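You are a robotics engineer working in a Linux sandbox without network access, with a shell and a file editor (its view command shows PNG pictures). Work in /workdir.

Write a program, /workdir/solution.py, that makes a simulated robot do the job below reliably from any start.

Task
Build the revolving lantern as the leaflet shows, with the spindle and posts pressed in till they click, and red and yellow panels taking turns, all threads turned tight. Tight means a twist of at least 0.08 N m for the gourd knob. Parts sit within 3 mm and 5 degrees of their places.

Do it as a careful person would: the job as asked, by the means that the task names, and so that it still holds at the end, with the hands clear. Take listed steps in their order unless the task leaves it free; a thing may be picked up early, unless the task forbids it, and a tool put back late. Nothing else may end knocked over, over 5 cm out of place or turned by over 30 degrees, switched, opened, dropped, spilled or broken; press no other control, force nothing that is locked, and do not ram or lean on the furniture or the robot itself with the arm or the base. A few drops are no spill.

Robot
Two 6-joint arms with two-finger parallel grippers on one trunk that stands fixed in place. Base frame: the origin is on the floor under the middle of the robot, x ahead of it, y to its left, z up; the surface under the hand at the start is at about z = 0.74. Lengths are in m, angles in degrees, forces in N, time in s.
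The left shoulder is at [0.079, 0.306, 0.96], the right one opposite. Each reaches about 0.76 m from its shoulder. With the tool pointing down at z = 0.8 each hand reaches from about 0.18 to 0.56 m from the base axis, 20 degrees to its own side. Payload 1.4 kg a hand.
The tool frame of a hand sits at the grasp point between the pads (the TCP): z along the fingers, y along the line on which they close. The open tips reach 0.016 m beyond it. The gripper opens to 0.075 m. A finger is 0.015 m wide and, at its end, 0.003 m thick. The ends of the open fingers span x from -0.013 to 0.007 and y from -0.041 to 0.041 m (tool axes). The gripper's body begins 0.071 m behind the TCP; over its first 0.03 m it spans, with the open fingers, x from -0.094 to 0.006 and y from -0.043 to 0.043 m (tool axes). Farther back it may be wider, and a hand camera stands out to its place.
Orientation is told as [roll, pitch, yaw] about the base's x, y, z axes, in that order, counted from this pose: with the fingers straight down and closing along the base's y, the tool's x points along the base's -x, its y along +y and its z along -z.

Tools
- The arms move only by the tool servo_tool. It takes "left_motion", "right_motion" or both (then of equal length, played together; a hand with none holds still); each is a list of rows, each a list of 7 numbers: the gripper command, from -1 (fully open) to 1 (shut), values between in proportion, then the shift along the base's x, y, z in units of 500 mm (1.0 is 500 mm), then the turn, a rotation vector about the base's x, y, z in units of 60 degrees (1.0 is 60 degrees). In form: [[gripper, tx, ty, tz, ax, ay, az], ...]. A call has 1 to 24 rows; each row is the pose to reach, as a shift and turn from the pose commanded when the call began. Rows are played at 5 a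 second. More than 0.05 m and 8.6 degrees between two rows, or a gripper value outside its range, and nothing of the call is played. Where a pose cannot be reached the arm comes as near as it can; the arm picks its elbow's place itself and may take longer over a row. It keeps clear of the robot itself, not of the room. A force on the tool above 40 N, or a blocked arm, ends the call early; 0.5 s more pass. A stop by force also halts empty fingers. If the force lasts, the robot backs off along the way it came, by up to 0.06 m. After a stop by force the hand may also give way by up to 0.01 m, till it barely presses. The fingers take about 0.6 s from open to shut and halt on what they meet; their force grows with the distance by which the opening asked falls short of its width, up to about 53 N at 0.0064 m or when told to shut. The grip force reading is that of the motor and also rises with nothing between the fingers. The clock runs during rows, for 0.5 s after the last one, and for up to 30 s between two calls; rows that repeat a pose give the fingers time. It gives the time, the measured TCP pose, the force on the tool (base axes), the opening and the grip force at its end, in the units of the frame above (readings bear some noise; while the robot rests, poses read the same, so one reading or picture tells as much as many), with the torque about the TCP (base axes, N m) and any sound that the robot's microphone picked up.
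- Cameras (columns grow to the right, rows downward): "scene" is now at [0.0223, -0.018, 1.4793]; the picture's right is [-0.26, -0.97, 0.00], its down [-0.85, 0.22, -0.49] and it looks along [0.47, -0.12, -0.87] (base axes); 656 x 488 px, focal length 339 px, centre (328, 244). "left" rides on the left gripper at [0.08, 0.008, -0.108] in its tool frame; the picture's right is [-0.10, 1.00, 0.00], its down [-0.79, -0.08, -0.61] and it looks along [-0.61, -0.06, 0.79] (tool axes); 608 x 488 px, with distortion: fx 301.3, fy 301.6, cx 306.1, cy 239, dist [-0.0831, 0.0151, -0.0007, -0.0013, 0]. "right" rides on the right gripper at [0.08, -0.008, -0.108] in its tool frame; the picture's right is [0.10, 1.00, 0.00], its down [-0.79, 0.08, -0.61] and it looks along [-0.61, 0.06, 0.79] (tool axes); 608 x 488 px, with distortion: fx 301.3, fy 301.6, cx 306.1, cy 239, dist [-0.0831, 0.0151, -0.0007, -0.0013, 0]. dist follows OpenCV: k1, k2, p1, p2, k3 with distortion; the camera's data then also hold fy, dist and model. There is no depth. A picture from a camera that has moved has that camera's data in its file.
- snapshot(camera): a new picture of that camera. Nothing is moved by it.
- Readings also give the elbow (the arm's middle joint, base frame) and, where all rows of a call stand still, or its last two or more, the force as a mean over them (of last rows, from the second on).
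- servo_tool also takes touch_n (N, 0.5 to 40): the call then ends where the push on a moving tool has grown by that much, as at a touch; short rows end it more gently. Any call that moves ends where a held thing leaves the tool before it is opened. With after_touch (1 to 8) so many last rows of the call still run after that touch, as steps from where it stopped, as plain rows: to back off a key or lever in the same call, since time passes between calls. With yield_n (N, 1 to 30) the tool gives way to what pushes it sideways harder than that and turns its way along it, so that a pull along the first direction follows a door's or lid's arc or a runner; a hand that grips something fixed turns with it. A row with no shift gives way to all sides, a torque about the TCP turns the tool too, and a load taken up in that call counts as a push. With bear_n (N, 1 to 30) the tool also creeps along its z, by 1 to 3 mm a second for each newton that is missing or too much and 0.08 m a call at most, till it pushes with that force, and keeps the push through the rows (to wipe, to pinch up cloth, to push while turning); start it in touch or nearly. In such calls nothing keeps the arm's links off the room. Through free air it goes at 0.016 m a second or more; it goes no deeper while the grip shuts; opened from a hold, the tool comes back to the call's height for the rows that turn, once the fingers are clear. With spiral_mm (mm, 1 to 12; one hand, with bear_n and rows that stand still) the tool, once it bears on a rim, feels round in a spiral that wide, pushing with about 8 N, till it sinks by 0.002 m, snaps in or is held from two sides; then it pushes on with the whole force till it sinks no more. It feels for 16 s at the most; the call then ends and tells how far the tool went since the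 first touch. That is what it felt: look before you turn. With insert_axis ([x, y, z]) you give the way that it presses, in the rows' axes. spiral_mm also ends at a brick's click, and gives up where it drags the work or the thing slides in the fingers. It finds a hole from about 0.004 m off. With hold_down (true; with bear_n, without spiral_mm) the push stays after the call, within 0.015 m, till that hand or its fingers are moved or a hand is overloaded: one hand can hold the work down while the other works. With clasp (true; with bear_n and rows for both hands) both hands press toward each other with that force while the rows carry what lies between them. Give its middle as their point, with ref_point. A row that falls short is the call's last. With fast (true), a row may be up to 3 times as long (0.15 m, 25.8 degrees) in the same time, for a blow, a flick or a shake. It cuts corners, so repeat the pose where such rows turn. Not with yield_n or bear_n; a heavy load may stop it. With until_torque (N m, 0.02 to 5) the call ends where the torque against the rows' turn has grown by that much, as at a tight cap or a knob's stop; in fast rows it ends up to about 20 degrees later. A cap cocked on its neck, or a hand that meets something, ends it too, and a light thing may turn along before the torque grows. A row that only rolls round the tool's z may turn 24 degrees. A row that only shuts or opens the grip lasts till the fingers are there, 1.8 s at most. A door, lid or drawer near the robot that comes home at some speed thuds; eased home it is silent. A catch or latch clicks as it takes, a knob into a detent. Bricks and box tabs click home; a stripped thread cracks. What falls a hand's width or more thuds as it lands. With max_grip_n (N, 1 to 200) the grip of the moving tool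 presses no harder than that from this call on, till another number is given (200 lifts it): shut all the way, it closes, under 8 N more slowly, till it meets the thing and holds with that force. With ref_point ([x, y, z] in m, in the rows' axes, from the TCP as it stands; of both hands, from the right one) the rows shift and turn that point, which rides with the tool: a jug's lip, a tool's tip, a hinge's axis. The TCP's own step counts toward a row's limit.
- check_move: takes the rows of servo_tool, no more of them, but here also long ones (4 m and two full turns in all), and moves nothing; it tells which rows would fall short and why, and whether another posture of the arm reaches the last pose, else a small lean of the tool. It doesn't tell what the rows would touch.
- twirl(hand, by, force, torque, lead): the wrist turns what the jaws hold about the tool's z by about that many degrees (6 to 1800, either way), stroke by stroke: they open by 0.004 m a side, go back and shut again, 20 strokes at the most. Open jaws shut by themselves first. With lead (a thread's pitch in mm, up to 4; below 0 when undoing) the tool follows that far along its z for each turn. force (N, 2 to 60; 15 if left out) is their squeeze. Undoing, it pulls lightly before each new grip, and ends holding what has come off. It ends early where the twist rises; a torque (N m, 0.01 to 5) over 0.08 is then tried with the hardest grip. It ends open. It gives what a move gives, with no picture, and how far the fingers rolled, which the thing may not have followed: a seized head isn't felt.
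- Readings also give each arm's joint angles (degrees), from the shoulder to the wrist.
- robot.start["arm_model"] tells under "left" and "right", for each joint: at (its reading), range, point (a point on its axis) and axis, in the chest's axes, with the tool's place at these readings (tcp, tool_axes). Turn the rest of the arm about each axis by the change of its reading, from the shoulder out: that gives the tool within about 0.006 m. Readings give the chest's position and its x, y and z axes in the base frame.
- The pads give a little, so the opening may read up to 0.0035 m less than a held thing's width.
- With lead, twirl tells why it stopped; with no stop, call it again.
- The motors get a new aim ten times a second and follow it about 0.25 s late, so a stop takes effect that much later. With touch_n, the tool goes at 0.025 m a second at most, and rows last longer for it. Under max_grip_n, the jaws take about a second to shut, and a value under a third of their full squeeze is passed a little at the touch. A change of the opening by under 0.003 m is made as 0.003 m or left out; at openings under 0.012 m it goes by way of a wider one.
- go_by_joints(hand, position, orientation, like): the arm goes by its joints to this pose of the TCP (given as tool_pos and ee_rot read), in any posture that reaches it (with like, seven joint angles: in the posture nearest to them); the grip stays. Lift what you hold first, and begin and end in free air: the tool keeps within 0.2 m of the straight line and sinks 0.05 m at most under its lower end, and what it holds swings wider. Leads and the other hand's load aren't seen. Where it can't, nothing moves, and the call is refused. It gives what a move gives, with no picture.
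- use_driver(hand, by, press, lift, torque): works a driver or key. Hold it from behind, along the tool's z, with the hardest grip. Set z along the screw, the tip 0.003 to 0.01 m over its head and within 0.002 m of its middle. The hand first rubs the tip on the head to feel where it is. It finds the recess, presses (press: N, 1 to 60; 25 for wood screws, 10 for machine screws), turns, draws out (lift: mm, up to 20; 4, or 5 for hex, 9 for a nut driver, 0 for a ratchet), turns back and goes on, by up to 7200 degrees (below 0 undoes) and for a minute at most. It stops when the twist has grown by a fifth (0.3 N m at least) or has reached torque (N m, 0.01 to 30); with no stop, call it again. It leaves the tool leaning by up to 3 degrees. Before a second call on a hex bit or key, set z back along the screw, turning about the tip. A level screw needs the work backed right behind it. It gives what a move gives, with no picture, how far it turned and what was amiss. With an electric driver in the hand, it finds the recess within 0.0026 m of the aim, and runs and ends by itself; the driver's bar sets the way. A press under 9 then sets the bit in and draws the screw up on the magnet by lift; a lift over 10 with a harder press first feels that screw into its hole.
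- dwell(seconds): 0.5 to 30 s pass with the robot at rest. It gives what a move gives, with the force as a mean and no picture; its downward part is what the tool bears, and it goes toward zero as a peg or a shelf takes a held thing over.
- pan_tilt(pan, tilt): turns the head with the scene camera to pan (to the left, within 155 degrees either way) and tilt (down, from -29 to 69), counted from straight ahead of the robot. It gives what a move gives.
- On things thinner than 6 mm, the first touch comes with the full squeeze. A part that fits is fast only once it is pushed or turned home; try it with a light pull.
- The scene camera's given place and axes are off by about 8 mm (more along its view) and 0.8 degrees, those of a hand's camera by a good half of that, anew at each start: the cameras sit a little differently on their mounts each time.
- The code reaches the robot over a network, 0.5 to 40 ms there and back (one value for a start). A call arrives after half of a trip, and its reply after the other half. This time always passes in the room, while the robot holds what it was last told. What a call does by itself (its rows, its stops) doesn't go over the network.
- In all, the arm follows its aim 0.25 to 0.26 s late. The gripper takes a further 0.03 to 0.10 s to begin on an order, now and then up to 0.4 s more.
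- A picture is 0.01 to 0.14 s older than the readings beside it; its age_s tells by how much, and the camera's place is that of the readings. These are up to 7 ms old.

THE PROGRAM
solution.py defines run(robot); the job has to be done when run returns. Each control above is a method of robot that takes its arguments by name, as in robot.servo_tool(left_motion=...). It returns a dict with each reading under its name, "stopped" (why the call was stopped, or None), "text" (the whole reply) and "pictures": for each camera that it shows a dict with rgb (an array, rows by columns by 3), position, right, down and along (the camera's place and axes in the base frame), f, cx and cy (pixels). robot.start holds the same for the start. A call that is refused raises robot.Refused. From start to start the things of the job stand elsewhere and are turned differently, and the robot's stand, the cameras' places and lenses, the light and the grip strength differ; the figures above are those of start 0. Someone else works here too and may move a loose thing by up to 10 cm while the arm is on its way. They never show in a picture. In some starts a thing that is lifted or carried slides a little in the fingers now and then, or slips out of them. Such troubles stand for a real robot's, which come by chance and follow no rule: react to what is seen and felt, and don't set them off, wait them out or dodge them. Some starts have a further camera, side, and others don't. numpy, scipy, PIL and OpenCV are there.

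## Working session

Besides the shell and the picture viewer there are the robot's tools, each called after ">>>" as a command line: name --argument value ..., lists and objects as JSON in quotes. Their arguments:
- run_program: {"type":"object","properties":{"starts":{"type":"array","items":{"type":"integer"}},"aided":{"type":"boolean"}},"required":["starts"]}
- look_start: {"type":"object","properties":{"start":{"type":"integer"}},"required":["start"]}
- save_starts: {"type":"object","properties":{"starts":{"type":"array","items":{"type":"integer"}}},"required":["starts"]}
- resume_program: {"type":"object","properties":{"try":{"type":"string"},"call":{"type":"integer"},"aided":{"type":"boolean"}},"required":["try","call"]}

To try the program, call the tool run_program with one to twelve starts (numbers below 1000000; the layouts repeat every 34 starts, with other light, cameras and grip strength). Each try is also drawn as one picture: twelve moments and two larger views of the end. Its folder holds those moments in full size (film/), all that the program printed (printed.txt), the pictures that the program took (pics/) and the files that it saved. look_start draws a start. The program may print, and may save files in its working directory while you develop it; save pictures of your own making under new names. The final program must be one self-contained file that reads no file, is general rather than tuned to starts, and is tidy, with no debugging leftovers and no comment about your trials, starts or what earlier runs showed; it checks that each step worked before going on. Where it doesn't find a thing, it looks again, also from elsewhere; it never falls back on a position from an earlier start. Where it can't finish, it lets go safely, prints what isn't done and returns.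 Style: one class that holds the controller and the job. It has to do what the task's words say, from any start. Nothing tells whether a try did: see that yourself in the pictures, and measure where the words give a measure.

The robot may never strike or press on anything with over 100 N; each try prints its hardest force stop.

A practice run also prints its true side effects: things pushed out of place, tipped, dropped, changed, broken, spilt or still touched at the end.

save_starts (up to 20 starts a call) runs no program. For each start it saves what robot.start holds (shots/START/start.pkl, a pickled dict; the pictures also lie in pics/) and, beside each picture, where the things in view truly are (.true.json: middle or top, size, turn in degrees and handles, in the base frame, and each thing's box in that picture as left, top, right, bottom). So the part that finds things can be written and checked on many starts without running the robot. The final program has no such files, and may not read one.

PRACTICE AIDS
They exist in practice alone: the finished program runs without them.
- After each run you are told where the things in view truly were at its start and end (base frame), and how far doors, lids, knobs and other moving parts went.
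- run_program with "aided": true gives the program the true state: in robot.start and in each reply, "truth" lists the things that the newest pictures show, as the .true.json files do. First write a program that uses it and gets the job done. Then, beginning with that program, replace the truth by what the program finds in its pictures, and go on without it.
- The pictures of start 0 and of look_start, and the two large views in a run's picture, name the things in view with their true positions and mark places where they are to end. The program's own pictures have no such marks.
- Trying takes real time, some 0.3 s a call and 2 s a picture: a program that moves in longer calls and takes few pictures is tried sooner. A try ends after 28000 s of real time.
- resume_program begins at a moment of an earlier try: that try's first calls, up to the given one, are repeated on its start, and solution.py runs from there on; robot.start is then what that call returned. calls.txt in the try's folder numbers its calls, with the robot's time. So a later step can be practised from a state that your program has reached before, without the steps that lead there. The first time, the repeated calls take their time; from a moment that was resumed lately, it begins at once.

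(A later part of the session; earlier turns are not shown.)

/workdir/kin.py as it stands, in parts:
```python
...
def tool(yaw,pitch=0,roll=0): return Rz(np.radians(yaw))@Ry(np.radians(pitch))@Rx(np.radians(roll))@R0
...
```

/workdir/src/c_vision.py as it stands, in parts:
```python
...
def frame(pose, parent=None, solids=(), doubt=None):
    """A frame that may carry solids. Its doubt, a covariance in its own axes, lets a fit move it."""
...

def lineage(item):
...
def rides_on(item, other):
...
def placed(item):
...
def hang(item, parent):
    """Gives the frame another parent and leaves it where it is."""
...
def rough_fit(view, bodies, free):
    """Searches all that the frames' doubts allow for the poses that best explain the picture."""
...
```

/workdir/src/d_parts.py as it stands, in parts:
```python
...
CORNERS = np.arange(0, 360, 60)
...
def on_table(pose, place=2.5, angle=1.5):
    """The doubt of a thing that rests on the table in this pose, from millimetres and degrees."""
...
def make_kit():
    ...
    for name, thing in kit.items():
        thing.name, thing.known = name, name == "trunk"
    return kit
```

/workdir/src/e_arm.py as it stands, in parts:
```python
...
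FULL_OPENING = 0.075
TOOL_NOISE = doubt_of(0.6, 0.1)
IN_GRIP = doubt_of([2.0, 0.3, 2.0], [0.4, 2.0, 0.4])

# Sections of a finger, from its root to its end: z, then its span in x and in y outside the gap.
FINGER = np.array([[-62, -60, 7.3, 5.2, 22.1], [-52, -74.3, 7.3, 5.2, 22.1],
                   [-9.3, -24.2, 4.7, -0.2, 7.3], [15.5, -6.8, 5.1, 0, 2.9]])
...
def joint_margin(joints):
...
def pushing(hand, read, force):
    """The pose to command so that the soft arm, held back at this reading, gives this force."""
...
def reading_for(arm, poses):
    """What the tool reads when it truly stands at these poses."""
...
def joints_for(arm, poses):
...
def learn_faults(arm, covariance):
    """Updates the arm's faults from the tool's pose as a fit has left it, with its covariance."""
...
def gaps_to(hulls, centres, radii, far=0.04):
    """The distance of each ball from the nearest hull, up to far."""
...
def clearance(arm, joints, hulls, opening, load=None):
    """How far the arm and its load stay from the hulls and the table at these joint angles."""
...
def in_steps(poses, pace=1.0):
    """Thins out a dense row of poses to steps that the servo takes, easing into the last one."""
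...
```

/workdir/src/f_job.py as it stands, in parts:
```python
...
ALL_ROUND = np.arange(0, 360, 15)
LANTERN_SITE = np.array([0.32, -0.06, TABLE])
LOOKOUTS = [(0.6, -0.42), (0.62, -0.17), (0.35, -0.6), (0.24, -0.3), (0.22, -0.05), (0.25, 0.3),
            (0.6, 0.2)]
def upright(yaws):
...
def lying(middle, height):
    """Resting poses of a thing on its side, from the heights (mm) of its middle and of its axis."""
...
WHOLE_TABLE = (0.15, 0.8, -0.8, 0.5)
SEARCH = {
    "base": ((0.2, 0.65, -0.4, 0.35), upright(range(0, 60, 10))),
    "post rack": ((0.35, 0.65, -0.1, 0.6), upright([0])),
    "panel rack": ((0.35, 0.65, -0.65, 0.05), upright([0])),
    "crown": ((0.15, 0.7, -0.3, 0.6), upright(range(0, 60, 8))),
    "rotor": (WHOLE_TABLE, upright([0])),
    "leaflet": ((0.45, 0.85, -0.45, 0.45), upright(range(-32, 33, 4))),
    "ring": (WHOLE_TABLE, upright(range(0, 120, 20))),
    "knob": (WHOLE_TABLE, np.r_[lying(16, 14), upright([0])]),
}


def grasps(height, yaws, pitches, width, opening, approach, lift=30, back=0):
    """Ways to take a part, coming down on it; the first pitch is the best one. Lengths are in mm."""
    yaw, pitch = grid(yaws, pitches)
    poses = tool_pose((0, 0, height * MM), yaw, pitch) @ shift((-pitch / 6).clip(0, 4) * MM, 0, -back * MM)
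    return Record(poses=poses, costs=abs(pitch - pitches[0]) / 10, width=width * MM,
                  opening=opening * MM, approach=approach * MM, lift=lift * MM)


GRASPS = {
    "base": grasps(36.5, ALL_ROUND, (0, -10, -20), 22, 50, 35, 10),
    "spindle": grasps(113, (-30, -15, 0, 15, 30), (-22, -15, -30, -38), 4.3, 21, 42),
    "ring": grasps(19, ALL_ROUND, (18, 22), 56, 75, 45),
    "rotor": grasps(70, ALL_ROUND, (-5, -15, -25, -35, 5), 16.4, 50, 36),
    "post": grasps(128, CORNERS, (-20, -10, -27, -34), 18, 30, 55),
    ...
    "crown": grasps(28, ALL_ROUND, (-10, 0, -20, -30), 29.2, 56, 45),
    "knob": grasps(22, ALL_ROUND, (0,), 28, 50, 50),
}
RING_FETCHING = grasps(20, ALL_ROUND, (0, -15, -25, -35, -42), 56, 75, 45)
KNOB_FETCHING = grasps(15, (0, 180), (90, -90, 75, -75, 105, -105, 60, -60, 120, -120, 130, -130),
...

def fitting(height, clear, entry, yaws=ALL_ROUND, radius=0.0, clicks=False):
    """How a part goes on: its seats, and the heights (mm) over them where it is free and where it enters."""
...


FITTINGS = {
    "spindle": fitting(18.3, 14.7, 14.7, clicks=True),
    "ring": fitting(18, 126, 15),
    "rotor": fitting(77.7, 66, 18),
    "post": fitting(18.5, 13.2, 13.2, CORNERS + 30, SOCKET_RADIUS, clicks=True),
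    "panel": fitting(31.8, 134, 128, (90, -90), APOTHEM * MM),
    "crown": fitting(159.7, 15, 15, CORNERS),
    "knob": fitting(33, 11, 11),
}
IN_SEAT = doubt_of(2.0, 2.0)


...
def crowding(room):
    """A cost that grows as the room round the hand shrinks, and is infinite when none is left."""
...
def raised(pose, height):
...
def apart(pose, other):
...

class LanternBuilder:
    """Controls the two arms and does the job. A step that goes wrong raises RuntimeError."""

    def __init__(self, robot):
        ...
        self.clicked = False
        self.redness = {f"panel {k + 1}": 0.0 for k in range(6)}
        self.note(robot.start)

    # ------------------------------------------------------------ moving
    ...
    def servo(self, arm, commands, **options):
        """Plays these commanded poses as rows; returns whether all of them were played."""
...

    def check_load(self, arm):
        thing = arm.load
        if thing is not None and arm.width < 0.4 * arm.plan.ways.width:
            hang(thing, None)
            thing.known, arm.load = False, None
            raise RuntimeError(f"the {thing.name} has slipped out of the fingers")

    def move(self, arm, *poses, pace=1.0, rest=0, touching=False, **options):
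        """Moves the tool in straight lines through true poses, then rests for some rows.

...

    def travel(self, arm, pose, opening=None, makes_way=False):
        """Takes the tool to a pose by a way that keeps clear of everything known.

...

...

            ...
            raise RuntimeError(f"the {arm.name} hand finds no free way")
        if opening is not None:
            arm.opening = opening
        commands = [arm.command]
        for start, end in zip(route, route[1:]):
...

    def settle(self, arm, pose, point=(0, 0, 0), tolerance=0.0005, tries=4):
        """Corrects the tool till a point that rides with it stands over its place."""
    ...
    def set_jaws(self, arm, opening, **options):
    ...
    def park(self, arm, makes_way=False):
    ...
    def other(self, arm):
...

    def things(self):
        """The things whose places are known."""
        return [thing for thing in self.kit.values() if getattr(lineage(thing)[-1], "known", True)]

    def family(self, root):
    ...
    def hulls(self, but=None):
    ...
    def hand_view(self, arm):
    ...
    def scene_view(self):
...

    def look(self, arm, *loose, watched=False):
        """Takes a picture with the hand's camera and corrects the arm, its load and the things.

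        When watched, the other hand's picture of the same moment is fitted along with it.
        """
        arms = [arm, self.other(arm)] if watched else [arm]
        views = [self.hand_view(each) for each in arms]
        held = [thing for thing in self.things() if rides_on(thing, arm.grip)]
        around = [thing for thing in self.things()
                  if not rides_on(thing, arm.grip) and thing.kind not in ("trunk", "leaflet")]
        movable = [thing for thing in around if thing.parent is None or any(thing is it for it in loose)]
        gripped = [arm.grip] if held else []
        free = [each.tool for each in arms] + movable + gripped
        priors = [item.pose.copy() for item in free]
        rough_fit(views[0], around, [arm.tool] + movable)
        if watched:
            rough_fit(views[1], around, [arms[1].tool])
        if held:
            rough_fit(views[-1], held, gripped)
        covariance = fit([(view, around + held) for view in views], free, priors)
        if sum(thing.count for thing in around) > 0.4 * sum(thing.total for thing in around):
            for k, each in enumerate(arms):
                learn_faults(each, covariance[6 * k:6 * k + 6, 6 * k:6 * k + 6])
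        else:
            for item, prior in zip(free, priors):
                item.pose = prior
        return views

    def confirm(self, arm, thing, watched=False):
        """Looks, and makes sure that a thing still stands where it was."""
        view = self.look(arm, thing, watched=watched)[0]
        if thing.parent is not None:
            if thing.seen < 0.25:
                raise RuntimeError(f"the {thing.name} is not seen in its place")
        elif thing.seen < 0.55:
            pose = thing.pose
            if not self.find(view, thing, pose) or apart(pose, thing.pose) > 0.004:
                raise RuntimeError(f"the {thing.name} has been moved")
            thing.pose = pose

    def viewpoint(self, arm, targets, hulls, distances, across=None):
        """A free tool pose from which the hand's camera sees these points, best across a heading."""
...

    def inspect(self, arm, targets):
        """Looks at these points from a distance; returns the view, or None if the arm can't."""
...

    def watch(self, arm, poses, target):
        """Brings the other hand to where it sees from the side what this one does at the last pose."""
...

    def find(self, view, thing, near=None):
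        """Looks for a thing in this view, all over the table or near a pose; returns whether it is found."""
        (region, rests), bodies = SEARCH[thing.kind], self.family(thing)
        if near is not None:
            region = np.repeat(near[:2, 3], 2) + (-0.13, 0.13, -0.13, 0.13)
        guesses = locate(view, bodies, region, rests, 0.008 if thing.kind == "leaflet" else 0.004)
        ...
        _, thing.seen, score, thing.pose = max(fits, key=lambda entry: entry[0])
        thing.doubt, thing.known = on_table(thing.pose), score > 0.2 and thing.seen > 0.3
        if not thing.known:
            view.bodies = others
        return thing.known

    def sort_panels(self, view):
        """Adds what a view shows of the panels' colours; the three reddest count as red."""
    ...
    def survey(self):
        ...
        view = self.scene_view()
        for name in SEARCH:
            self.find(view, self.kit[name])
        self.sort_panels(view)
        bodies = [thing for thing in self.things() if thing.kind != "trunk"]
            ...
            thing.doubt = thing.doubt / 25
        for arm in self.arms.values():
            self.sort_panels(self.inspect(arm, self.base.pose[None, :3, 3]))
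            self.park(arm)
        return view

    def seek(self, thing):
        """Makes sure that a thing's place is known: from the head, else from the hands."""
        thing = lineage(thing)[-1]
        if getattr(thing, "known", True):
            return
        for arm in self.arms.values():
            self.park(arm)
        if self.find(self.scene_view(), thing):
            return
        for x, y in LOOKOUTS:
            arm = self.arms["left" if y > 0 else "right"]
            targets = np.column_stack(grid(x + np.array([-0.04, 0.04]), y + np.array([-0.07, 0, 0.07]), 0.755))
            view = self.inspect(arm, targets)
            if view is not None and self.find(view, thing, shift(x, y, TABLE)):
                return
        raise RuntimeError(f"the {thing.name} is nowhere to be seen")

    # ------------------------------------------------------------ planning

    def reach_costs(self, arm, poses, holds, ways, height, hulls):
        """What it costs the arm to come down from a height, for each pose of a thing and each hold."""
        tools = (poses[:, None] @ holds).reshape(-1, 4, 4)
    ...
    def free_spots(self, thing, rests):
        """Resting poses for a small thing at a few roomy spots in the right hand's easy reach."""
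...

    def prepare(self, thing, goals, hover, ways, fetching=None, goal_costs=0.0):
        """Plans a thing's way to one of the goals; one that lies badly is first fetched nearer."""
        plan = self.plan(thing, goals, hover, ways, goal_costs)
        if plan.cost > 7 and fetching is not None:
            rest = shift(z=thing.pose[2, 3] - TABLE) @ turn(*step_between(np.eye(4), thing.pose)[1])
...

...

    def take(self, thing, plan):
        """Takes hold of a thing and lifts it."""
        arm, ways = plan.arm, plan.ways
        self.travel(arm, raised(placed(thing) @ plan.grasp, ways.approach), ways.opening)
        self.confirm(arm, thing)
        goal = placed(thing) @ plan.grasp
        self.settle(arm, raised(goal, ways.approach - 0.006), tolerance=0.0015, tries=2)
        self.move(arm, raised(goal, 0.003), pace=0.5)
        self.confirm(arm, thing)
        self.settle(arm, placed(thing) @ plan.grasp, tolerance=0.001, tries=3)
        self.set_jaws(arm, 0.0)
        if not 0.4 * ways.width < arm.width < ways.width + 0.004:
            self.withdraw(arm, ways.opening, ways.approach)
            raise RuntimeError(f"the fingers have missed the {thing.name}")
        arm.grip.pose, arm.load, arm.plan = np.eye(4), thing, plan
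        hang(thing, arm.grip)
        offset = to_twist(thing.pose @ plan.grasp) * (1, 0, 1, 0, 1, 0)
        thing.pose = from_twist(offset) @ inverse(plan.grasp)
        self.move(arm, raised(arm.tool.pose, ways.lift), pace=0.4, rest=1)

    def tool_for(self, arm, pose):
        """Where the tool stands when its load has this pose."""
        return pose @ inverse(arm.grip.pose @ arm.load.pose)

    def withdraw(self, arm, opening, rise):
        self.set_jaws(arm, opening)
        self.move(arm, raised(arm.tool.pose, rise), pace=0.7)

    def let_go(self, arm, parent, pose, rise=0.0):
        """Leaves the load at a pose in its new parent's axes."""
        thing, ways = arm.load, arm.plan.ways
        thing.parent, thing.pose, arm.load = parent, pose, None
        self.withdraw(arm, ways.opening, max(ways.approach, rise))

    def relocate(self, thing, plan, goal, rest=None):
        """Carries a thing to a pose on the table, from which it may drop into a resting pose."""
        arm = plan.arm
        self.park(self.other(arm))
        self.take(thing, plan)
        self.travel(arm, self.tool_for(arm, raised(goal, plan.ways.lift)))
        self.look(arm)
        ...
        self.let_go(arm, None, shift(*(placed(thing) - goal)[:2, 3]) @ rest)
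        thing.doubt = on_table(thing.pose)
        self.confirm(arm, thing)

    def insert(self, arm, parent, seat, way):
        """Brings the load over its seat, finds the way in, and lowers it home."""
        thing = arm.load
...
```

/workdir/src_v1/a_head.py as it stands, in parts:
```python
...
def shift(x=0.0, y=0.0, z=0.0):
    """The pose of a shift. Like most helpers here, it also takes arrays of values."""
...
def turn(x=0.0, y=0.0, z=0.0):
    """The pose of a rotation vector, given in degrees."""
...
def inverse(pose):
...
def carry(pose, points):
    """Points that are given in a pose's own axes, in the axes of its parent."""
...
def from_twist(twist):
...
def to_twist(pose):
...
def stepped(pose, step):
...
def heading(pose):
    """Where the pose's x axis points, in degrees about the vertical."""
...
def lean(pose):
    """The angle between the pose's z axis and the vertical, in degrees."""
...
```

View /workdir/v/m.png

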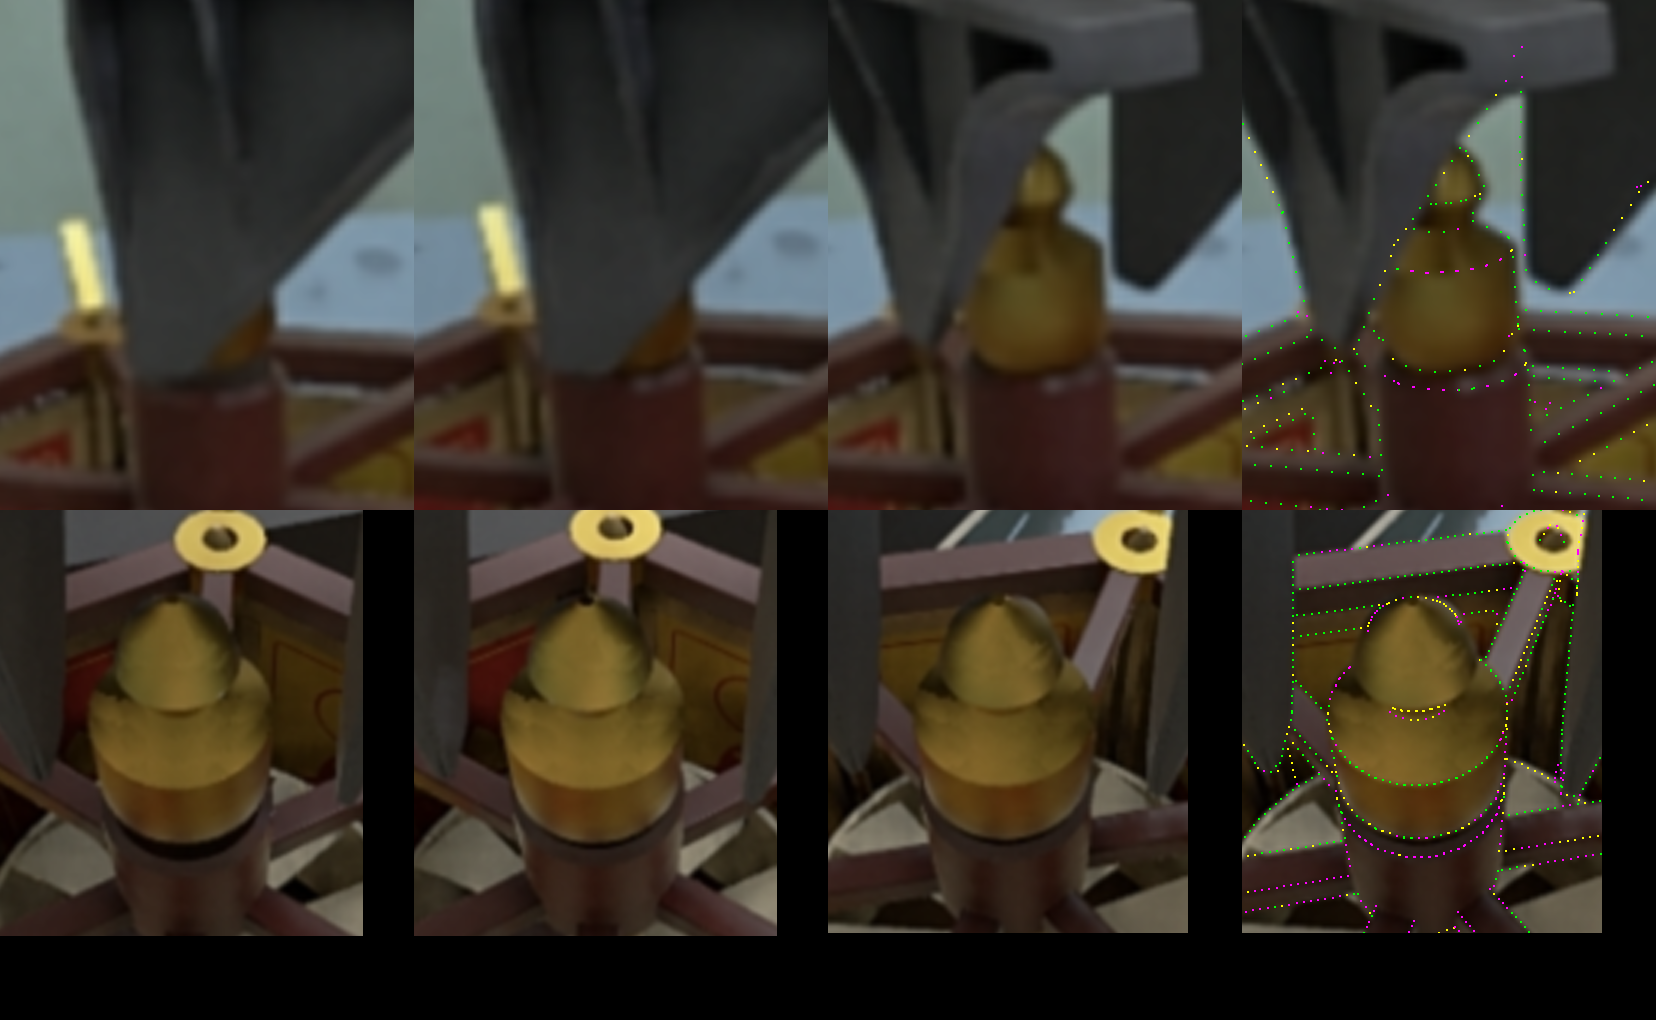

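```bash
cd /workdir && rm -rf src_v2 && cp -r src src_v2 && python - <<'E'
p='src/f_job.py';s=open(p).read()
def rep(a,b,cnt=1):
    global s
    assert s.count(a)>=1,a
    s=s.replace(a,b) if cnt==0 else s.replace(a,b,cnt)
def cut(a,b,new):
    global s
    i=s.index(a);j=s.index(b,i) if b else len(s);s=s[:i]+new+s[j:]

cut('SEARCH = {','def grasps(','''SEARCH = {
    "base": ((0.2, 0.65, -0.4, 0.35), upright(range(-30, 30, 10))),
    "post rack": ((0.35, 0.65, -0.1, 0.6), upright([0])),
    "panel rack": ((0.35, 0.65, -0.65, 0.05), upright([0])),
    "crown": ((0.15, 0.7, -0.3, 0.6), upright(range(0, 60, 8))),
    "rotor": (WHOLE_TABLE, np.r_[upright([0]), lying(25, 52)[::2]]),
    "leaflet": ((0.45, 0.85, -0.45, 0.45), upright(range(-32, 33, 4))),
    "ring": (WHOLE_TABLE, upright(range(0, 120, 20))),
    "knob": (WHOLE_TABLE, np.r_[lying(16, 14), upright([0])]),
    "spindle": (WHOLE_TABLE, lying(55, 5.9)),
    "post": (WHOLE_TABLE, lying(78, 9.1) @ turn(z=30)),
    "panel": (WHOLE_TABLE, lying(62, 1.5) @ turn(z=90)),
}


''')
rep('''    "knob": grasps(22, ALL_ROUND, (0,), 28, 50, 50),''','''    "knob": grasps(23, ALL_ROUND, (0,), 28, 50, 50),''')
cut('RING_FETCHING = ','def fitting(','''SLANTS = (-50, 50, -47, 47, -54, 54)
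FROM_THE_SIDE = (90, -90, 75, -75, 105, -105, 60, -60, 120, -120, 130, -130)

# Ways to take a part that lies on its side so that the same hold can set it upright.
RIGHTING = {
    "spindle": grasps(78, (0, 180), SLANTS, 11.8, 30, 40, back=17, ranked=False),
    "rotor": grasps(68, (0, 180), SLANTS, 16.4, 44, 40, ranked=False),
    "post": grasps(118, (-30, 150), SLANTS, 19.4, 40, 40, back=13, ranked=False),
    "knob": grasps(15, (0, 180), SLANTS, 28, 48, 40, back=8, ranked=False),
}

# Ways to take a part that is badly placed, only to set it down again at a better spot.
FETCHING = {
    "spindle": grasps(52, (0, 180), FROM_THE_SIDE, 11.8, 30, 40, back=14, ranked=False),
    "ring": grasps(20, ALL_ROUND, (0, -15, -25, -35, -42), 56, 75, 45),
    "post": grasps(78, (-30, 150), FROM_THE_SIDE, 19.4, 40, 40, back=11, ranked=False),
    "knob": grasps(15, (0, 180), FROM_THE_SIDE, 28, 48, 40, back=8, ranked=False),
}


''')
rep('''def grasps(height, yaws, pitches, width, opening, approach, lift=30, back=0):
    """Ways to take a part, coming down on it; the first pitch is the best one. Lengths are in mm."""''','''def grasps(height, yaws, pitches, width, opening, approach, lift=30, back=0, ranked=True):
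    """Ways to take a part, coming down on it; if ranked, the first pitch is best. Lengths are in mm."""''')
rep('costs=abs(pitch - pitches[0]) / 10,','costs=ranked * abs(pitch - pitches[0]) / 10,')
rep('''    "knob": fitting(33, 11, 11),
}
IN_SEAT = doubt_of(2.0, 2.0)
''','''    "knob": fitting(39.7, 4, 4),
}
RACK_FITTING = fitting(0, 19, 19)
IN_SEAT = doubt_of(2.0, 2.0)
KNOB_HOME = 34.2 * MM
KNOB_PITCH = 1.0 * MM
KNOB_TWIST = 0.16
''')
rep('''class LanternBuilder:''','''def offset_from(seat, thing):
    return (placed(thing) - placed(seat))[:3, 3]


def holding_at(arm, seat, height=0.0):
    """Where the arm's tool stands when its load is this high over a seat."""
    return raised(placed(seat), height) @ inverse(arm.grip.pose @ arm.load.pose)


def lose(thing, seats):
    """Gives up a thing's place; it may yet be found in one of these seats, if it was right over it."""
    thing.haunts = [seat for seat in seats
                    if seat.parent is not None and np.hypot(*offset_from(seat, thing)[:2]) < 0.01]
    hang(thing, None)
    thing.known = False


def turning_poses(arm, point):
    """The longest clockwise turn that the hand, pointing down, can make at a point; 2 degrees apart."""
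    poses = tool_pose(point, np.arange(300, -300, -2.0))
    able = joint_margin(joints_for(arm, poses)) > 6
    if not able.any():
        raise RuntimeError(f"the {arm.name} hand can't turn the knob")
    runs = np.split(np.arange(len(poses)), np.flatnonzero(np.diff(able)) + 1)
    return poses[max(runs, key=lambda run: able[run].sum())]


class LanternBuilder:''')
rep('''        self.redness = {f"panel {k + 1}": 0.0 for k in range(6)}
''','''        self.redness = {f"panel {k + 1}": 0.0 for k in range(6)}
        self.pressed_in = set()
''')
cut('    def check_load(','    def move(','''    def check_load(self, arm):
        thing = arm.load
        if thing is not None and arm.width < 0.4 * arm.plan.ways.width:
            arm.load = None
            lose(thing, arm.plan.seats)
            raise RuntimeError(f"the {thing.name} has slipped out of the fingers")

''')
rep('''        if opening is not None:
            arm.opening = opening
        commands''','''        if opening is not None and arm.load is None:
            arm.opening = opening
        commands''')
rep('''    def things(self):
        """The things whose places are known."""
        return [thing for thing in self.kit.values() if getattr(lineage(thing)[-1], "known", True)]
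''','''    def empty_hands(self, y):
        """The arms that hold nothing, the one nearer to this side first."""
        arms = [arm for arm in self.arms.values() if arm.load is None]
        return sorted(arms, key=lambda arm: -SIDE[arm.name] * y)

    def things(self):
        """The things whose places are known."""
        return [thing for thing in self.kit.values() if is_known(thing)]
''')
cut('    def look(self','    def viewpoint(','''    def look(self, arm, *loose, watched=False):
        """Takes a picture with the hand's camera and corrects the arm, its load and the things.

        When watched, the other hand's picture of the same moment is fitted along with it.
        """
        arms = [arm, self.other(arm)] if watched else [arm]
        views = [self.hand_view(each) for each in arms]
        around = [thing for thing in self.things() if thing.kind not in ("trunk", "leaflet")
                  and not any(rides_on(thing, each.grip) for each in self.arms.values())]
        movable = [thing for thing in around if thing.parent is None or any(thing is it for it in loose)]
        free = [each.tool for each in arms] + movable
        priors = [item.pose.copy() for item in free]
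        rough_fit(views[0], around, [arm.tool] + movable)
        if watched:
            rough_fit(views[1], around, [arms[1].tool])
        held, gripped, slid = [], [], []
        if arm.load is not None:
            held, gripped, slid = [arm.load], [arm.grip], [self.find_load(arm, views)]
        covariance = fit([(view, around + held) for view in views], free + gripped, priors + slid)
        if sum(thing.count for thing in around) > 0.4 * sum(thing.total for thing in around):
            for k, each in enumerate(arms):
                learn_faults(each, covariance[6 * k:6 * k + 6, 6 * k:6 * k + 6])
        else:
            for item, prior in zip(free + gripped, priors + slid):
                item.pose = prior
        return views[0]

    def find_load(self, arm, views):
        """Fits the load in the fingers, also as if it had slid; returns where it is expected there."""
        grip, sights = arm.grip, [(view, [arm.load]) for view in views[::-1]]
        before, doubt, fits = grip.pose, grip.doubt, []
        for merit, grip.doubt in ((1.12, doubt), (1.0, SLID_IN_GRIP)):
            grip.pose = before
            fit(sights, [grip], search=True, reaches=(4, 2.5, 2))
            fits.append((merit * (arm.load.count + 20) * arm.load.seen, grip.pose))
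        slid = fits[1][0] > fits[0][0]
        grip.pose, grip.doubt = fits[int(slid)][1], doubt
        return grip.pose if slid else before

    def confirm(self, arm, thing, watched=False):
        """Looks, and makes sure that a thing still stands where it was."""
        place = frame(thing.pose, thing.parent)
        view = self.look(arm, thing, watched=watched)
        if thing.parent is not None:
            if thing.count < 0.25 * thing.total - 5:
                lose(thing, [place])
                raise RuntimeError(f"the {thing.name} is not seen in its place")
        elif sum(part.count - 0.5 * part.total for part in self.family(thing)) <= 0:
            pose = thing.pose
            if not self.find(view, thing, pose) or apart(pose, thing.pose) > 0.004:
                raise RuntimeError(f"the {thing.name} is not where it was")
            thing.pose = pose

''')
cut('    def inspect(','    def watch(','''    def inspect(self, targets, *loose, arm=None):
        """Looks at these points from a distance; returns the view, or None if no hand can."""
        for arm in [arm] if arm else self.empty_hands(targets[:, 1].mean()):
            self.park(self.other(arm))
            spot = self.viewpoint(arm, targets, self.hulls(), (0.26, 0.45))
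            if spot is not None:
                self.travel(arm, spot, FULL_OPENING)
                return self.look(arm, *loose)
        return None

''')
rep('''        if near is not None:
            region = np.repeat''','''        before = thing.pose
        if thing is self.base:
            rests = turn(z=heading(before)) @ rests
        if near is not None:
            region = np.repeat''')
rep('''        thing.doubt, thing.known = on_table(thing.pose), score > 0.2 and thing.seen > 0.3
        if not thing.known:
            view.bodies = others
''','''        thing.doubt = on_table(thing.pose)
        thing.known = score > 0.2 and (thing.seen > 0.3 or thing.kind == "leaflet")
        if not thing.known:
            thing.pose, view.bodies = before, others
''')
rep('''        for name in SEARCH:
            self.find(view, self.kit[name])
''','''        for name in ("base", "post rack", "panel rack", "crown", "rotor", "leaflet", "ring", "knob"):
            self.find(view, self.kit[name])
        if not all(self.kit[name].known for name in ("base", "post rack", "panel rack")):
            raise RuntimeError("the base and the racks are not all seen")
''')
cut('''        for arm in self.arms.values():
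            self.sort_panels(self.inspect''','    # ------------------------------------------------------------ planning','''        for arm in self.arms.values():
            view = self.inspect(self.base.pose[None, :3, 3], arm=arm)
            if view is not None:
                self.sort_panels(view)

    def seek(self, thing):
        """Makes sure that a thing's place is known: from the head, else from the hands."""
        if is_known(thing):
            return
        for seat in thing.haunts:
            thing.parent, thing.pose, thing.doubt = seat.parent, seat.pose, IN_SEAT
            middle = carry(placed(thing), thing.skin.mean(0))
            if self.inspect(middle[None], thing) is not None and thing.seen > 0.4:
                return
            lose(thing, [])
        for arm in self.arms.values():
            self.park(arm)
        if self.find(self.scene_view(), thing):
            return
        for x, y in [thing.pose[:2, 3]] * thing.pose[:2, 3].any().item() + LOOKOUTS:
            view = self.inspect(np.column_stack(grid((x - 0.04, x + 0.04), (y - 0.07, y, y + 0.07), 0.755)))
            if view is not None and self.find(view, thing, shift(x, y, TABLE)):
                return
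        raise RuntimeError(f"the {thing.name} is nowhere to be seen")

''')
rep('''        for arm in self.arms.values():
            picks =''','''        for arm in self.empty_hands(0):
            picks =''')
rep('if plan.cost > 7 and fetching','if plan.cost > 9 and fetching')
rep('''    def prepare(self, thing, goals, hover, ways, fetching=None, goal_costs=0.0):
        """Plans a thing's way to one of the goals; one that lies badly is first fetched nearer."""
        plan = self.plan(thing, goals, hover, ways, goal_costs)
''','''    def prepare(self, thing, goals, hover, goal_costs=0.0):
        """Plans a thing's way to one of the goals; one that lies badly is first fetched nearer."""
        standing = lean(placed(thing)) < 45
        ways = (GRASPS if standing else RIGHTING).get(thing.kind)
        fetching = FETCHING.get(thing.kind) if standing == (thing.kind == "ring") else None
        if ways is None:
            raise RuntimeError(f"the fingers can't take the {thing.name} as it lies")
        plan = self.plan(thing, goals, hover, ways, goal_costs)
''')
cut('    def take(self',None,'''    def take(self, thing, plan):
        """Takes hold of a thing and lifts it clear of what it stood in."""
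        arm, ways = plan.arm, plan.ways
        self.travel(arm, raised(placed(thing) @ plan.grasp, ways.approach), ways.opening)
        self.confirm(arm, thing)
        goal = placed(thing) @ plan.grasp
        self.settle(arm, raised(goal, ways.approach - 0.006), tolerance=0.0015, tries=2)
        self.move(arm, raised(goal, 0.003), pace=0.5)
        self.confirm(arm, thing)
        self.settle(arm, placed(thing) @ plan.grasp, tolerance=0.001, tries=3)
        self.set_jaws(arm, 0.0)
        if not 0.4 * ways.width < arm.width < ways.width + 0.004:
            self.withdraw(arm, ways.opening, ways.approach)
            raise RuntimeError(f"the fingers have missed the {thing.name}")
        lift = FITTINGS[thing.kind].clear + 0.012 if thing.parent is self.base else ways.lift
        plan.seats = [frame(thing.pose, thing.parent)]
        arm.grip.pose, arm.load, arm.plan = np.eye(4), thing, plan
        arm.grip.doubt = ROUND_IN_GRIP if thing.kind == "knob" else IN_GRIP
        hang(thing, arm.grip)
        offset = to_twist(thing.pose @ plan.grasp) * (1, 0, 1, 0, 1, 0)
        thing.pose = from_twist(offset) @ inverse(plan.grasp)
        self.move(arm, raised(arm.tool.pose, lift), pace=0.4, rest=1)

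    def withdraw(self, arm, opening, rise):
        self.set_jaws(arm, opening)
        self.move(arm, raised(arm.tool.pose, rise), pace=0.7)

    def let_go(self, arm, seat, rise=0.0):
        """Leaves the load in a seat, and looks whether it stays there."""
        thing, ways = arm.load, arm.plan.ways
        thing.parent, thing.pose, thing.known, arm.load = seat.parent, seat.pose, True, None
        thing.doubt = on_table(seat.pose) if seat.parent is None else IN_SEAT
        self.withdraw(arm, ways.opening, max(ways.approach, rise))
        self.confirm(arm, thing, watched=seat.parent is not None)

    def set_down(self, arm, pose, rest=None):
        """Carries the load to a pose on the table, from which it may drop into a resting pose."""
        spot = frame(pose)
        self.travel(arm, holding_at(arm, spot, arm.plan.ways.lift))
        self.look(arm)
        self.move(arm, holding_at(arm, spot, -0.004), pace=0.3, rest=1, touching=True)
        self.let_go(arm, frame(shift(*offset_from(spot, arm.load)[:2]) @ (pose if rest is None else rest)))

    def relocate(self, thing, plan, pose, rest=None):
        self.park(self.other(plan.arm))
        self.take(thing, plan)
        self.set_down(plan.arm, pose, rest)

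    def put_back(self, arm):
        """Returns the load to where it was taken from."""
        seat = arm.plan.seats[0]
        if seat.parent is None:
            self.set_down(arm, seat.pose)
        else:
            way = FITTINGS[arm.load.kind] if seat.parent is self.base else RACK_FITTING
            self.enter(arm, seat, way)
            self.lower(arm, seat)
            self.let_go(arm, seat)

    def fetch(self, thing, parent, poses, hover):
        """Takes a part, unless it is in hand; returns the arm and the seat that it reaches best."""
        goals = placed(parent) @ poses
        for arm in self.arms.values():
            if arm.load is thing:
                hold = inverse(arm.grip.pose @ thing.pose)[None]
                costs = self.reach_costs(arm, goals, hold, arm.plan.ways, hover, self.hulls(thing))
                if np.isfinite(costs.min()):
                    return arm, frame(poses[costs.argmin()], parent)
                self.put_back(arm)
        plan = self.prepare(thing, goals, hover)
        self.take(thing, plan)
        return plan.arm, frame(poses[plan.goal], parent)

    def enter(self, arm, seat, way, poses=()):
        """Brings the load over its seat, with the other hand watching, and finds the way in."""
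        thing = arm.load
        arm.plan.seats[1:] = [seat]
        self.watch(arm, [arm.tool.pose, *poses, holding_at(arm, seat, way.clear), holding_at(arm, seat)],
                   raised(placed(seat), way.entry)[:3, 3])
        self.travel(arm, holding_at(arm, seat, way.clear + 0.018))
        self.confirm(arm, lineage(seat)[-1], watched=True)
        if way.clear > way.entry + 0.002:
            self.settle(arm, holding_at(arm, seat, way.clear + 0.008), tolerance=0.0015, tries=2)
        for aside in ((0, 0), (0, 0), (1.2, 0), (-0.6, 1), (-0.6, -1)):
            aim = frame(shift(*np.multiply(aside, MM)) @ seat.pose, seat.parent)
            self.move(arm, holding_at(arm, aim, way.entry + 0.008), pace=0.5)
            self.look(arm, seat.parent, watched=True)
            self.settle(arm, holding_at(arm, aim, way.entry + 0.004), (arm.grip.pose @ thing.pose)[:3, 3])
            self.move(arm, holding_at(arm, aim, max(way.entry - 0.009, -0.003)), pace=0.08, touching=True)
            if self.height(arm, seat) < max(way.entry - 0.0045, 0.0018):
                return
        raise RuntimeError(f"the {thing.name} does not go in")

    def height(self, arm, seat):
        return offset_from(seat, arm.load)[2]

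    def lower(self, arm, seat):
        """Lowers the load, which has entered, till it rests in its seat."""
        self.move(arm, holding_at(arm, seat, -0.004), pace=0.35, rest=1, touching=True)
        if abs(self.height(arm, seat)) > 0.0022:
            self.look(arm, watched=True)
            self.move(arm, holding_at(arm, seat, -0.008), pace=0.2, rest=1, touching=True)
            if self.height(arm, seat) > 0.003:
                raise RuntimeError(f"the {arm.load.name} does not go home")
            self.move(arm, holding_at(arm, seat, -0.001), touching=True)

    def press(self, arm, seat):
        """Pushes the load, which has entered, harder and harder till it clicks in."""
        self.clicked = False
        self.move(arm, holding_at(arm, seat, -0.004), pace=0.35, rest=1, touching=True)
        aim = reading_for(arm, holding_at(arm, seat))
        for force in range(12, 50, 4):
            aim[2, 3] = arm.read[2, 3]
            command = stepped(pushing(arm.name, aim, -force * UP), arm.sag)
            if self.clicked or not self.servo(arm, in_steps(np.array([arm.command, command]), 0.3)):
                break
        if self.clicked:
            self.pressed_in.add(arm.load.name)
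        self.move(arm, holding_at(arm, seat, self.height(arm, seat).clip(0)), pace=0.6, touching=True)
        if not self.clicked:
            raise RuntimeError(f"the {arm.load.name} does not click in")

    # ------------------------------------------------------------ the leaflet's steps

    def place_base(self):
        """Sets the base down where the hands reach all of its sides well."""
        base = self.base
        for arm in self.arms.values():
            if arm.load is base:
                self.put_back(arm)
        self.seek(base)
        x, y, yaw = grid(np.arange(0.3, 0.46, 0.01), np.arange(-0.2, 0.11, 0.01),
                         heading(base.pose) + np.arange(-30, 31, 6))
        sites = np.r_[[base.pose], shift(x, y, TABLE) @ turn(z=yaw)]
        x, y = sites[:, :2, 3].T
        costs = (((np.hypot(x - 0.06, y + 0.3) - 0.35).clip(0) / 0.02) ** 2 + ((0.3 - x).clip(0) / 0.015) ** 2
                 + ((np.hypot(x - 0.06, y - 0.3) - 0.44).clip(0) / 0.03) ** 2
                 + (wrap(heading(sites) - np.arctan2(y + 0.3, x - 0.06) / DEG, 60) / 15) ** 2
                 + crowding(gaps_to(self.hulls(base), sites[:, :3, 3] + 0.02 * UP, 0.118))
                 + 5 * apart(sites, base.pose))
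        if costs[0] > costs.min() + 1.5:
            best = np.argsort(costs)[:6]
            plan = self.prepare(base, sites[best], 0.01, costs[best])
            self.relocate(base, plan, sites[best[plan.goal]])

    def mount(self, name, angle=0):
        """Puts a part on the lantern, at an angle round its axis."""
        thing = self.kit[name]
        way = FITTINGS[thing.kind]
        poses = turn(z=angle) @ way.seats

        def sits():
            return thing.parent is self.base and (
                name in self.pressed_in if way.clicks else apart(poses[0], thing.pose) < 0.003)

        if name == "spindle" and thing.parent is not self.base:
            self.place_base()
        self.seek(self.base)
        self.seek(thing)
        if not sits():
            arm, seat = self.fetch(thing, self.base, poses, way.clear + 0.018)
            self.enter(arm, seat, way)
            (self.press if way.clicks else self.lower)(arm, seat)
            self.let_go(arm, seat, way.clear + 0.01 if name == "ring" else 0)
            if not sits():
                lose(thing, [seat])
                raise RuntimeError(f"the {name} does not seem to sit right")
        thing.pose = poses[abs(wrap(heading(poses) - heading(thing.pose))).argmin()]

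    def stand_knob(self):
        """Sets the knob up on the table, so that it can be taken from above."""
        knob = self.kit["knob"]
        for arm in self.arms.values():
            if arm.load is knob:
                self.put_back(arm)
        self.seek(knob)
        if knob.parent is not None:
            return
        view = self.inspect(knob.pose[None, :3, 3])
        if view is not None and not self.find(view, knob, knob.pose):
            raise RuntimeError("the knob is not where it was")
        if lean(knob.pose) > 45:
            tilt, yaw = grid((-11, -5, 0, 5, 11), ALL_ROUND)
            goals = self.free_spots(knob, shift(z=0.002) @ upright(yaw) @ turn(y=tilt))
            plan = self.prepare(knob, goals, 0.03, np.tile(abs(tilt) / 6, 3))
            self.relocate(knob, plan, goals[plan.goal], shift(*goals[plan.goal][:2, 3], TABLE))
            if lean(knob.pose) > 45:
                raise RuntimeError("the knob has fallen over")

    def clear_site(self):
        """Takes the knob away from where the lantern will stand in the way of the hands."""
        knob = self.kit["knob"]
        if is_known(knob) and np.linalg.norm(placed(knob)[:3, 3] - LANTERN_SITE) < 0.25:
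            self.stand_knob()

    def start_knob(self):
        """Sets the knob on the crown's stud; it is left in the fingers, ready to be turned."""
        knob, crown, way = self.kit["knob"], self.kit["crown"], FITTINGS["knob"]
        if not any(arm.load is knob for arm in self.arms.values()):
            self.stand_knob()
        if knob.parent is not crown:
            arm, seat = self.fetch(knob, crown, way.seats, way.clear + 0.018)
            poses = turning_poses(arm, holding_at(arm, seat)[:3, 3])
            seat.pose = seat.pose @ turn(z=heading(poses[0]) - heading(holding_at(arm, seat)))
            self.enter(arm, seat, way, poses[::-25])
            knob.parent, knob.pose, arm.load = crown, seat.pose, None

    def screw_knob(self):
        """Turns the knob on, stroke by stroke with a light grip, till it is tight on the crown."""
        knob, crown = self.kit["knob"], self.kit["crown"]
        self.seek(self.base)
        if knob.parent is not crown:
            self.start_knob()
        arm = min(self.arms.values(), key=lambda arm: (arm.plan is None or arm.plan.ways is not GRASPS["knob"]))
        drags = []
        for count in range(1, 25):
            poses = turning_poses(arm, carry(placed(knob), (0, 0, 0.023)))
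            if apart(poses[0], arm.tool.pose) > 0.01:
                self.travel(arm, raised(poses[0], 0.045), 0.046)
                self.confirm(arm, self.base, watched=True)
                self.move(arm, poses[0], pace=0.4)
                continue
            self.set_jaws(arm, 0.0, max_grip_n=10)
            free = self.move(arm, *raised(poses[::-8][::-1], -0.002), pace=2.2, touching=True,
                             fast=True, until_torque=0.12)
            if free:
                drags.append(self.reply[arm.name + "_moment"][2])
            tight = not free and self.tighten(arm, np.median(drags + [0.05]))
            self.set_jaws(arm, 0.046)
            reached = np.linalg.norm(poses - arm.tool.pose, axis=(1, 2)).argmin()
            knob.pose = raised(knob.pose, -KNOB_PITCH * reached / 180)
            if tight:
                self.move(arm, raised(arm.tool.pose, 0.03), pace=0.6)
            else:
                self.move(arm, *poses[:reached + 1:12][::-1], pace=3.15, rest=1, fast=True)
            if tight or count % 3 == 1:
                knob.doubt = doubt_of([0.3, 0.3, 2.0], 0.1)
                self.confirm(arm, knob, watched=True)
                knob.pose = shift(z=knob.pose[2, 3])
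            if tight:
                if knob.pose[2, 3] > KNOB_HOME + 0.0025:
                    raise RuntimeError("the knob binds above its seat")
                return
        raise RuntimeError("the knob does not come tight")

    def tighten(self, arm, drag):
        """Twists the knob on with a firm grip; returns whether it takes the twist beyond the drag."""
        self.set_jaws(arm, 0.0, max_grip_n=40)
        start, twists = raised(arm.command, -0.004), [0.0]
        for angle in range(1, 20):
            if not self.servo(arm, [start @ turn(z=angle)]):
                break
            twists.append(self.reply[arm.name + "_moment"][2] - drag)
            if np.mean(twists[-2:]) > KNOB_TWIST:
                arm.command = raised(arm.command, 0.004)
                return True
        return False

    # ------------------------------------------------------------ the whole job

    def back_off(self):
        """Lifts the hands, with what they hold, straight out of whatever they are near."""
        for arm in self.arms.values():
            if arm.load is None and arm.opening == 0:
                self.set_jaws(arm, max(arm.width + 0.018, 0.02))
            for _ in range(5):
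                if clearance(arm, arm.joints, self.hulls(arm.tool), arm.width, arm.load) > 0.012:
                    break
                self.move(arm, raised(arm.tool.pose, 0.035), pace=0.5)

    def attempt(self, step, *arguments, tries=6):
        """Does a step, starting it afresh when something goes wrong; returns whether it is done."""
        for count in range(tries):
            try:
                if count:
                    self.back_off()
                step(*arguments)
                return True
            except (RuntimeError, self.robot.Refused) as trouble:
                print(f"Trouble: {trouble}.")
        return False

    def clear_hands(self):
        """Puts back what is still held and takes the hands away from the work."""
        for arm in self.arms.values():
            if arm.load is not None and not self.attempt(self.put_back, arm, tries=2) and arm.load is not None:
                self.attempt(self.lay_down, arm, tries=2)
        for arm in self.arms.values():
            self.attempt(self.park, arm, tries=3)

    def lay_down(self, arm):
        """Leaves the load on a free spot of the table."""
        self.set_down(arm, self.free_spots(arm.load, upright([heading(placed(arm.load))]))[0])

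    def steps(self):
        """The job in the leaflet's order: what each step is to achieve, and how it is done."""
        yield "the parts are found", self.survey
        self.attempt(self.clear_site, tries=2)
        for name in ("spindle", "ring", "rotor"):
            yield f"the {name} is fitted", self.mount, name
        for k, angle in enumerate(CORNERS):
            yield f"post {k + 1} is pressed in", self.mount, f"post {k + 1}", angle
        for colour, angles in (("red", CORNERS[::2] + 30), ("yellow", CORNERS[1::2] + 30)):
            names = [name for name in self.redness if self.kit[name].solids[1].colour == colour]
            for count, (name, angle) in enumerate(zip(names, angles)):
                yield f"{colour} panel {count + 1} is fitted", self.mount, name, angle
        yield "the crown is fitted", self.mount, "crown"
        yield "the knob is screwed tight", self.screw_knob

    def build(self):
        for aim, *step in self.steps():
            if not self.attempt(*step):
                self.attempt(self.back_off, tries=2)
                self.clear_hands()
                print(f"Not done: the job has stopped before {aim}; the later steps are left, too.")
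                return
        self.clear_hands()
        print("The lantern is built.")
''')
open(p,'w').write(s)

p='src/e_arm.py';s=open(p).read()
rep('''IN_GRIP = doubt_of([2.0, 0.3, 2.0], [0.4, 2.0, 0.4])
''','''IN_GRIP = doubt_of([2.0, 0.3, 2.0], [0.4, 2.0, 0.4])
ROUND_IN_GRIP = doubt_of([2.0, 0.3, 2.0], 0.3)
SLID_IN_GRIP = doubt_of([6.0, 0.5, 6.0], [1.0, 7.0, 1.0])
''')
open(p,'w').write(s)
p='src/d_parts.py';s=open(p).read()
rep('''        thing.name, thing.known = name, name == "trunk"
    return kit
''','''        thing.name, thing.known, thing.haunts = name, name == "trunk", []
    return kit


def is_known(thing):
    """Whether a thing's place is known; one in a hand always is."""
    return getattr(lineage(thing)[-1], "known", True)
''')
open(p,'w').write(s)
E
cat t22.py t21.py
```

```text
from show import *
d=pickle.load(open(glob.glob(rundir('014')+'/mark_panel_1*')[0],'rb'));b=LanternBuilder.__new__(LanternBuilder);vars(b).update(d['state']);K=b.kit
for n,a in ((2,150),(5,270),(3,90),(4,210),(6,330)):
    t=K['panel %d'%n];way=FITTINGS['panel'];G=b.base.pose@turn(z=a)@way.seats
    p=b.plan(t,G,way.clear+.018,GRASPS['panel']);print(n,p.cost,p.arm.name,tw(G[p.goal]@p.grasp@FINGERS_DOWN),joints_for(p.arm,raised(G[p.goal],.15)@p.grasp).round())
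way=FITTINGS['crown'];G=b.base.pose@way.seats
p=b.plan(K['crown'],G,way.clear+.018,GRASPS['crown']);print(p.cost,p.arm.name,tw(G[p.goal]@p.grasp@FINGERS_DOWN))
knob=K['knob'];knob.pose=shift(.268,-.42,TABLE)@turn(z=-54)@lying(16,14)[0]
tilt, yaw = grid((-11, -5, 0, 5, 11), ALL_ROUND)
goals = b.free_spots(knob, shift(z=0.002) @ upright(yaw) @ turn(y=tilt))
t0=time.time();p=b.plan(knob,goals,.03,KNOB_TILTING,np.tile(abs(tilt)/6,3));print(p.cost,time.time()-t0)
if p.cost<99: print(tw(knob.pose@p.grasp@FINGERS_DOWN),tw(goals[p.goal]),tw(goals[p.goal]@p.grasp@FINGERS_DOWN))
from show import *
d=pickle.load(open(rundir('009')+'/post_003.pkl','rb'))
st=pickle.load(open('shots/5/start.pkl','rb'))
b=LanternBuilder(Record(start=st,snapshot=lambda camera:{'pictures':{'scene':d['pics'][0]}}))
v=b.scene_view()
for n in SEARCH:
    t0=time.time();r=b.find(v,b.kit[n]);print(n,r,'%.2f %.1fs'%(b.kit[n].seen,time.time()-t0),tw(b.kit[n].pose))
b.sort_panels(v);print(b.redness)
sheet([draw(v,v.bodies,2,(100,60,560,360),False)],1)
```

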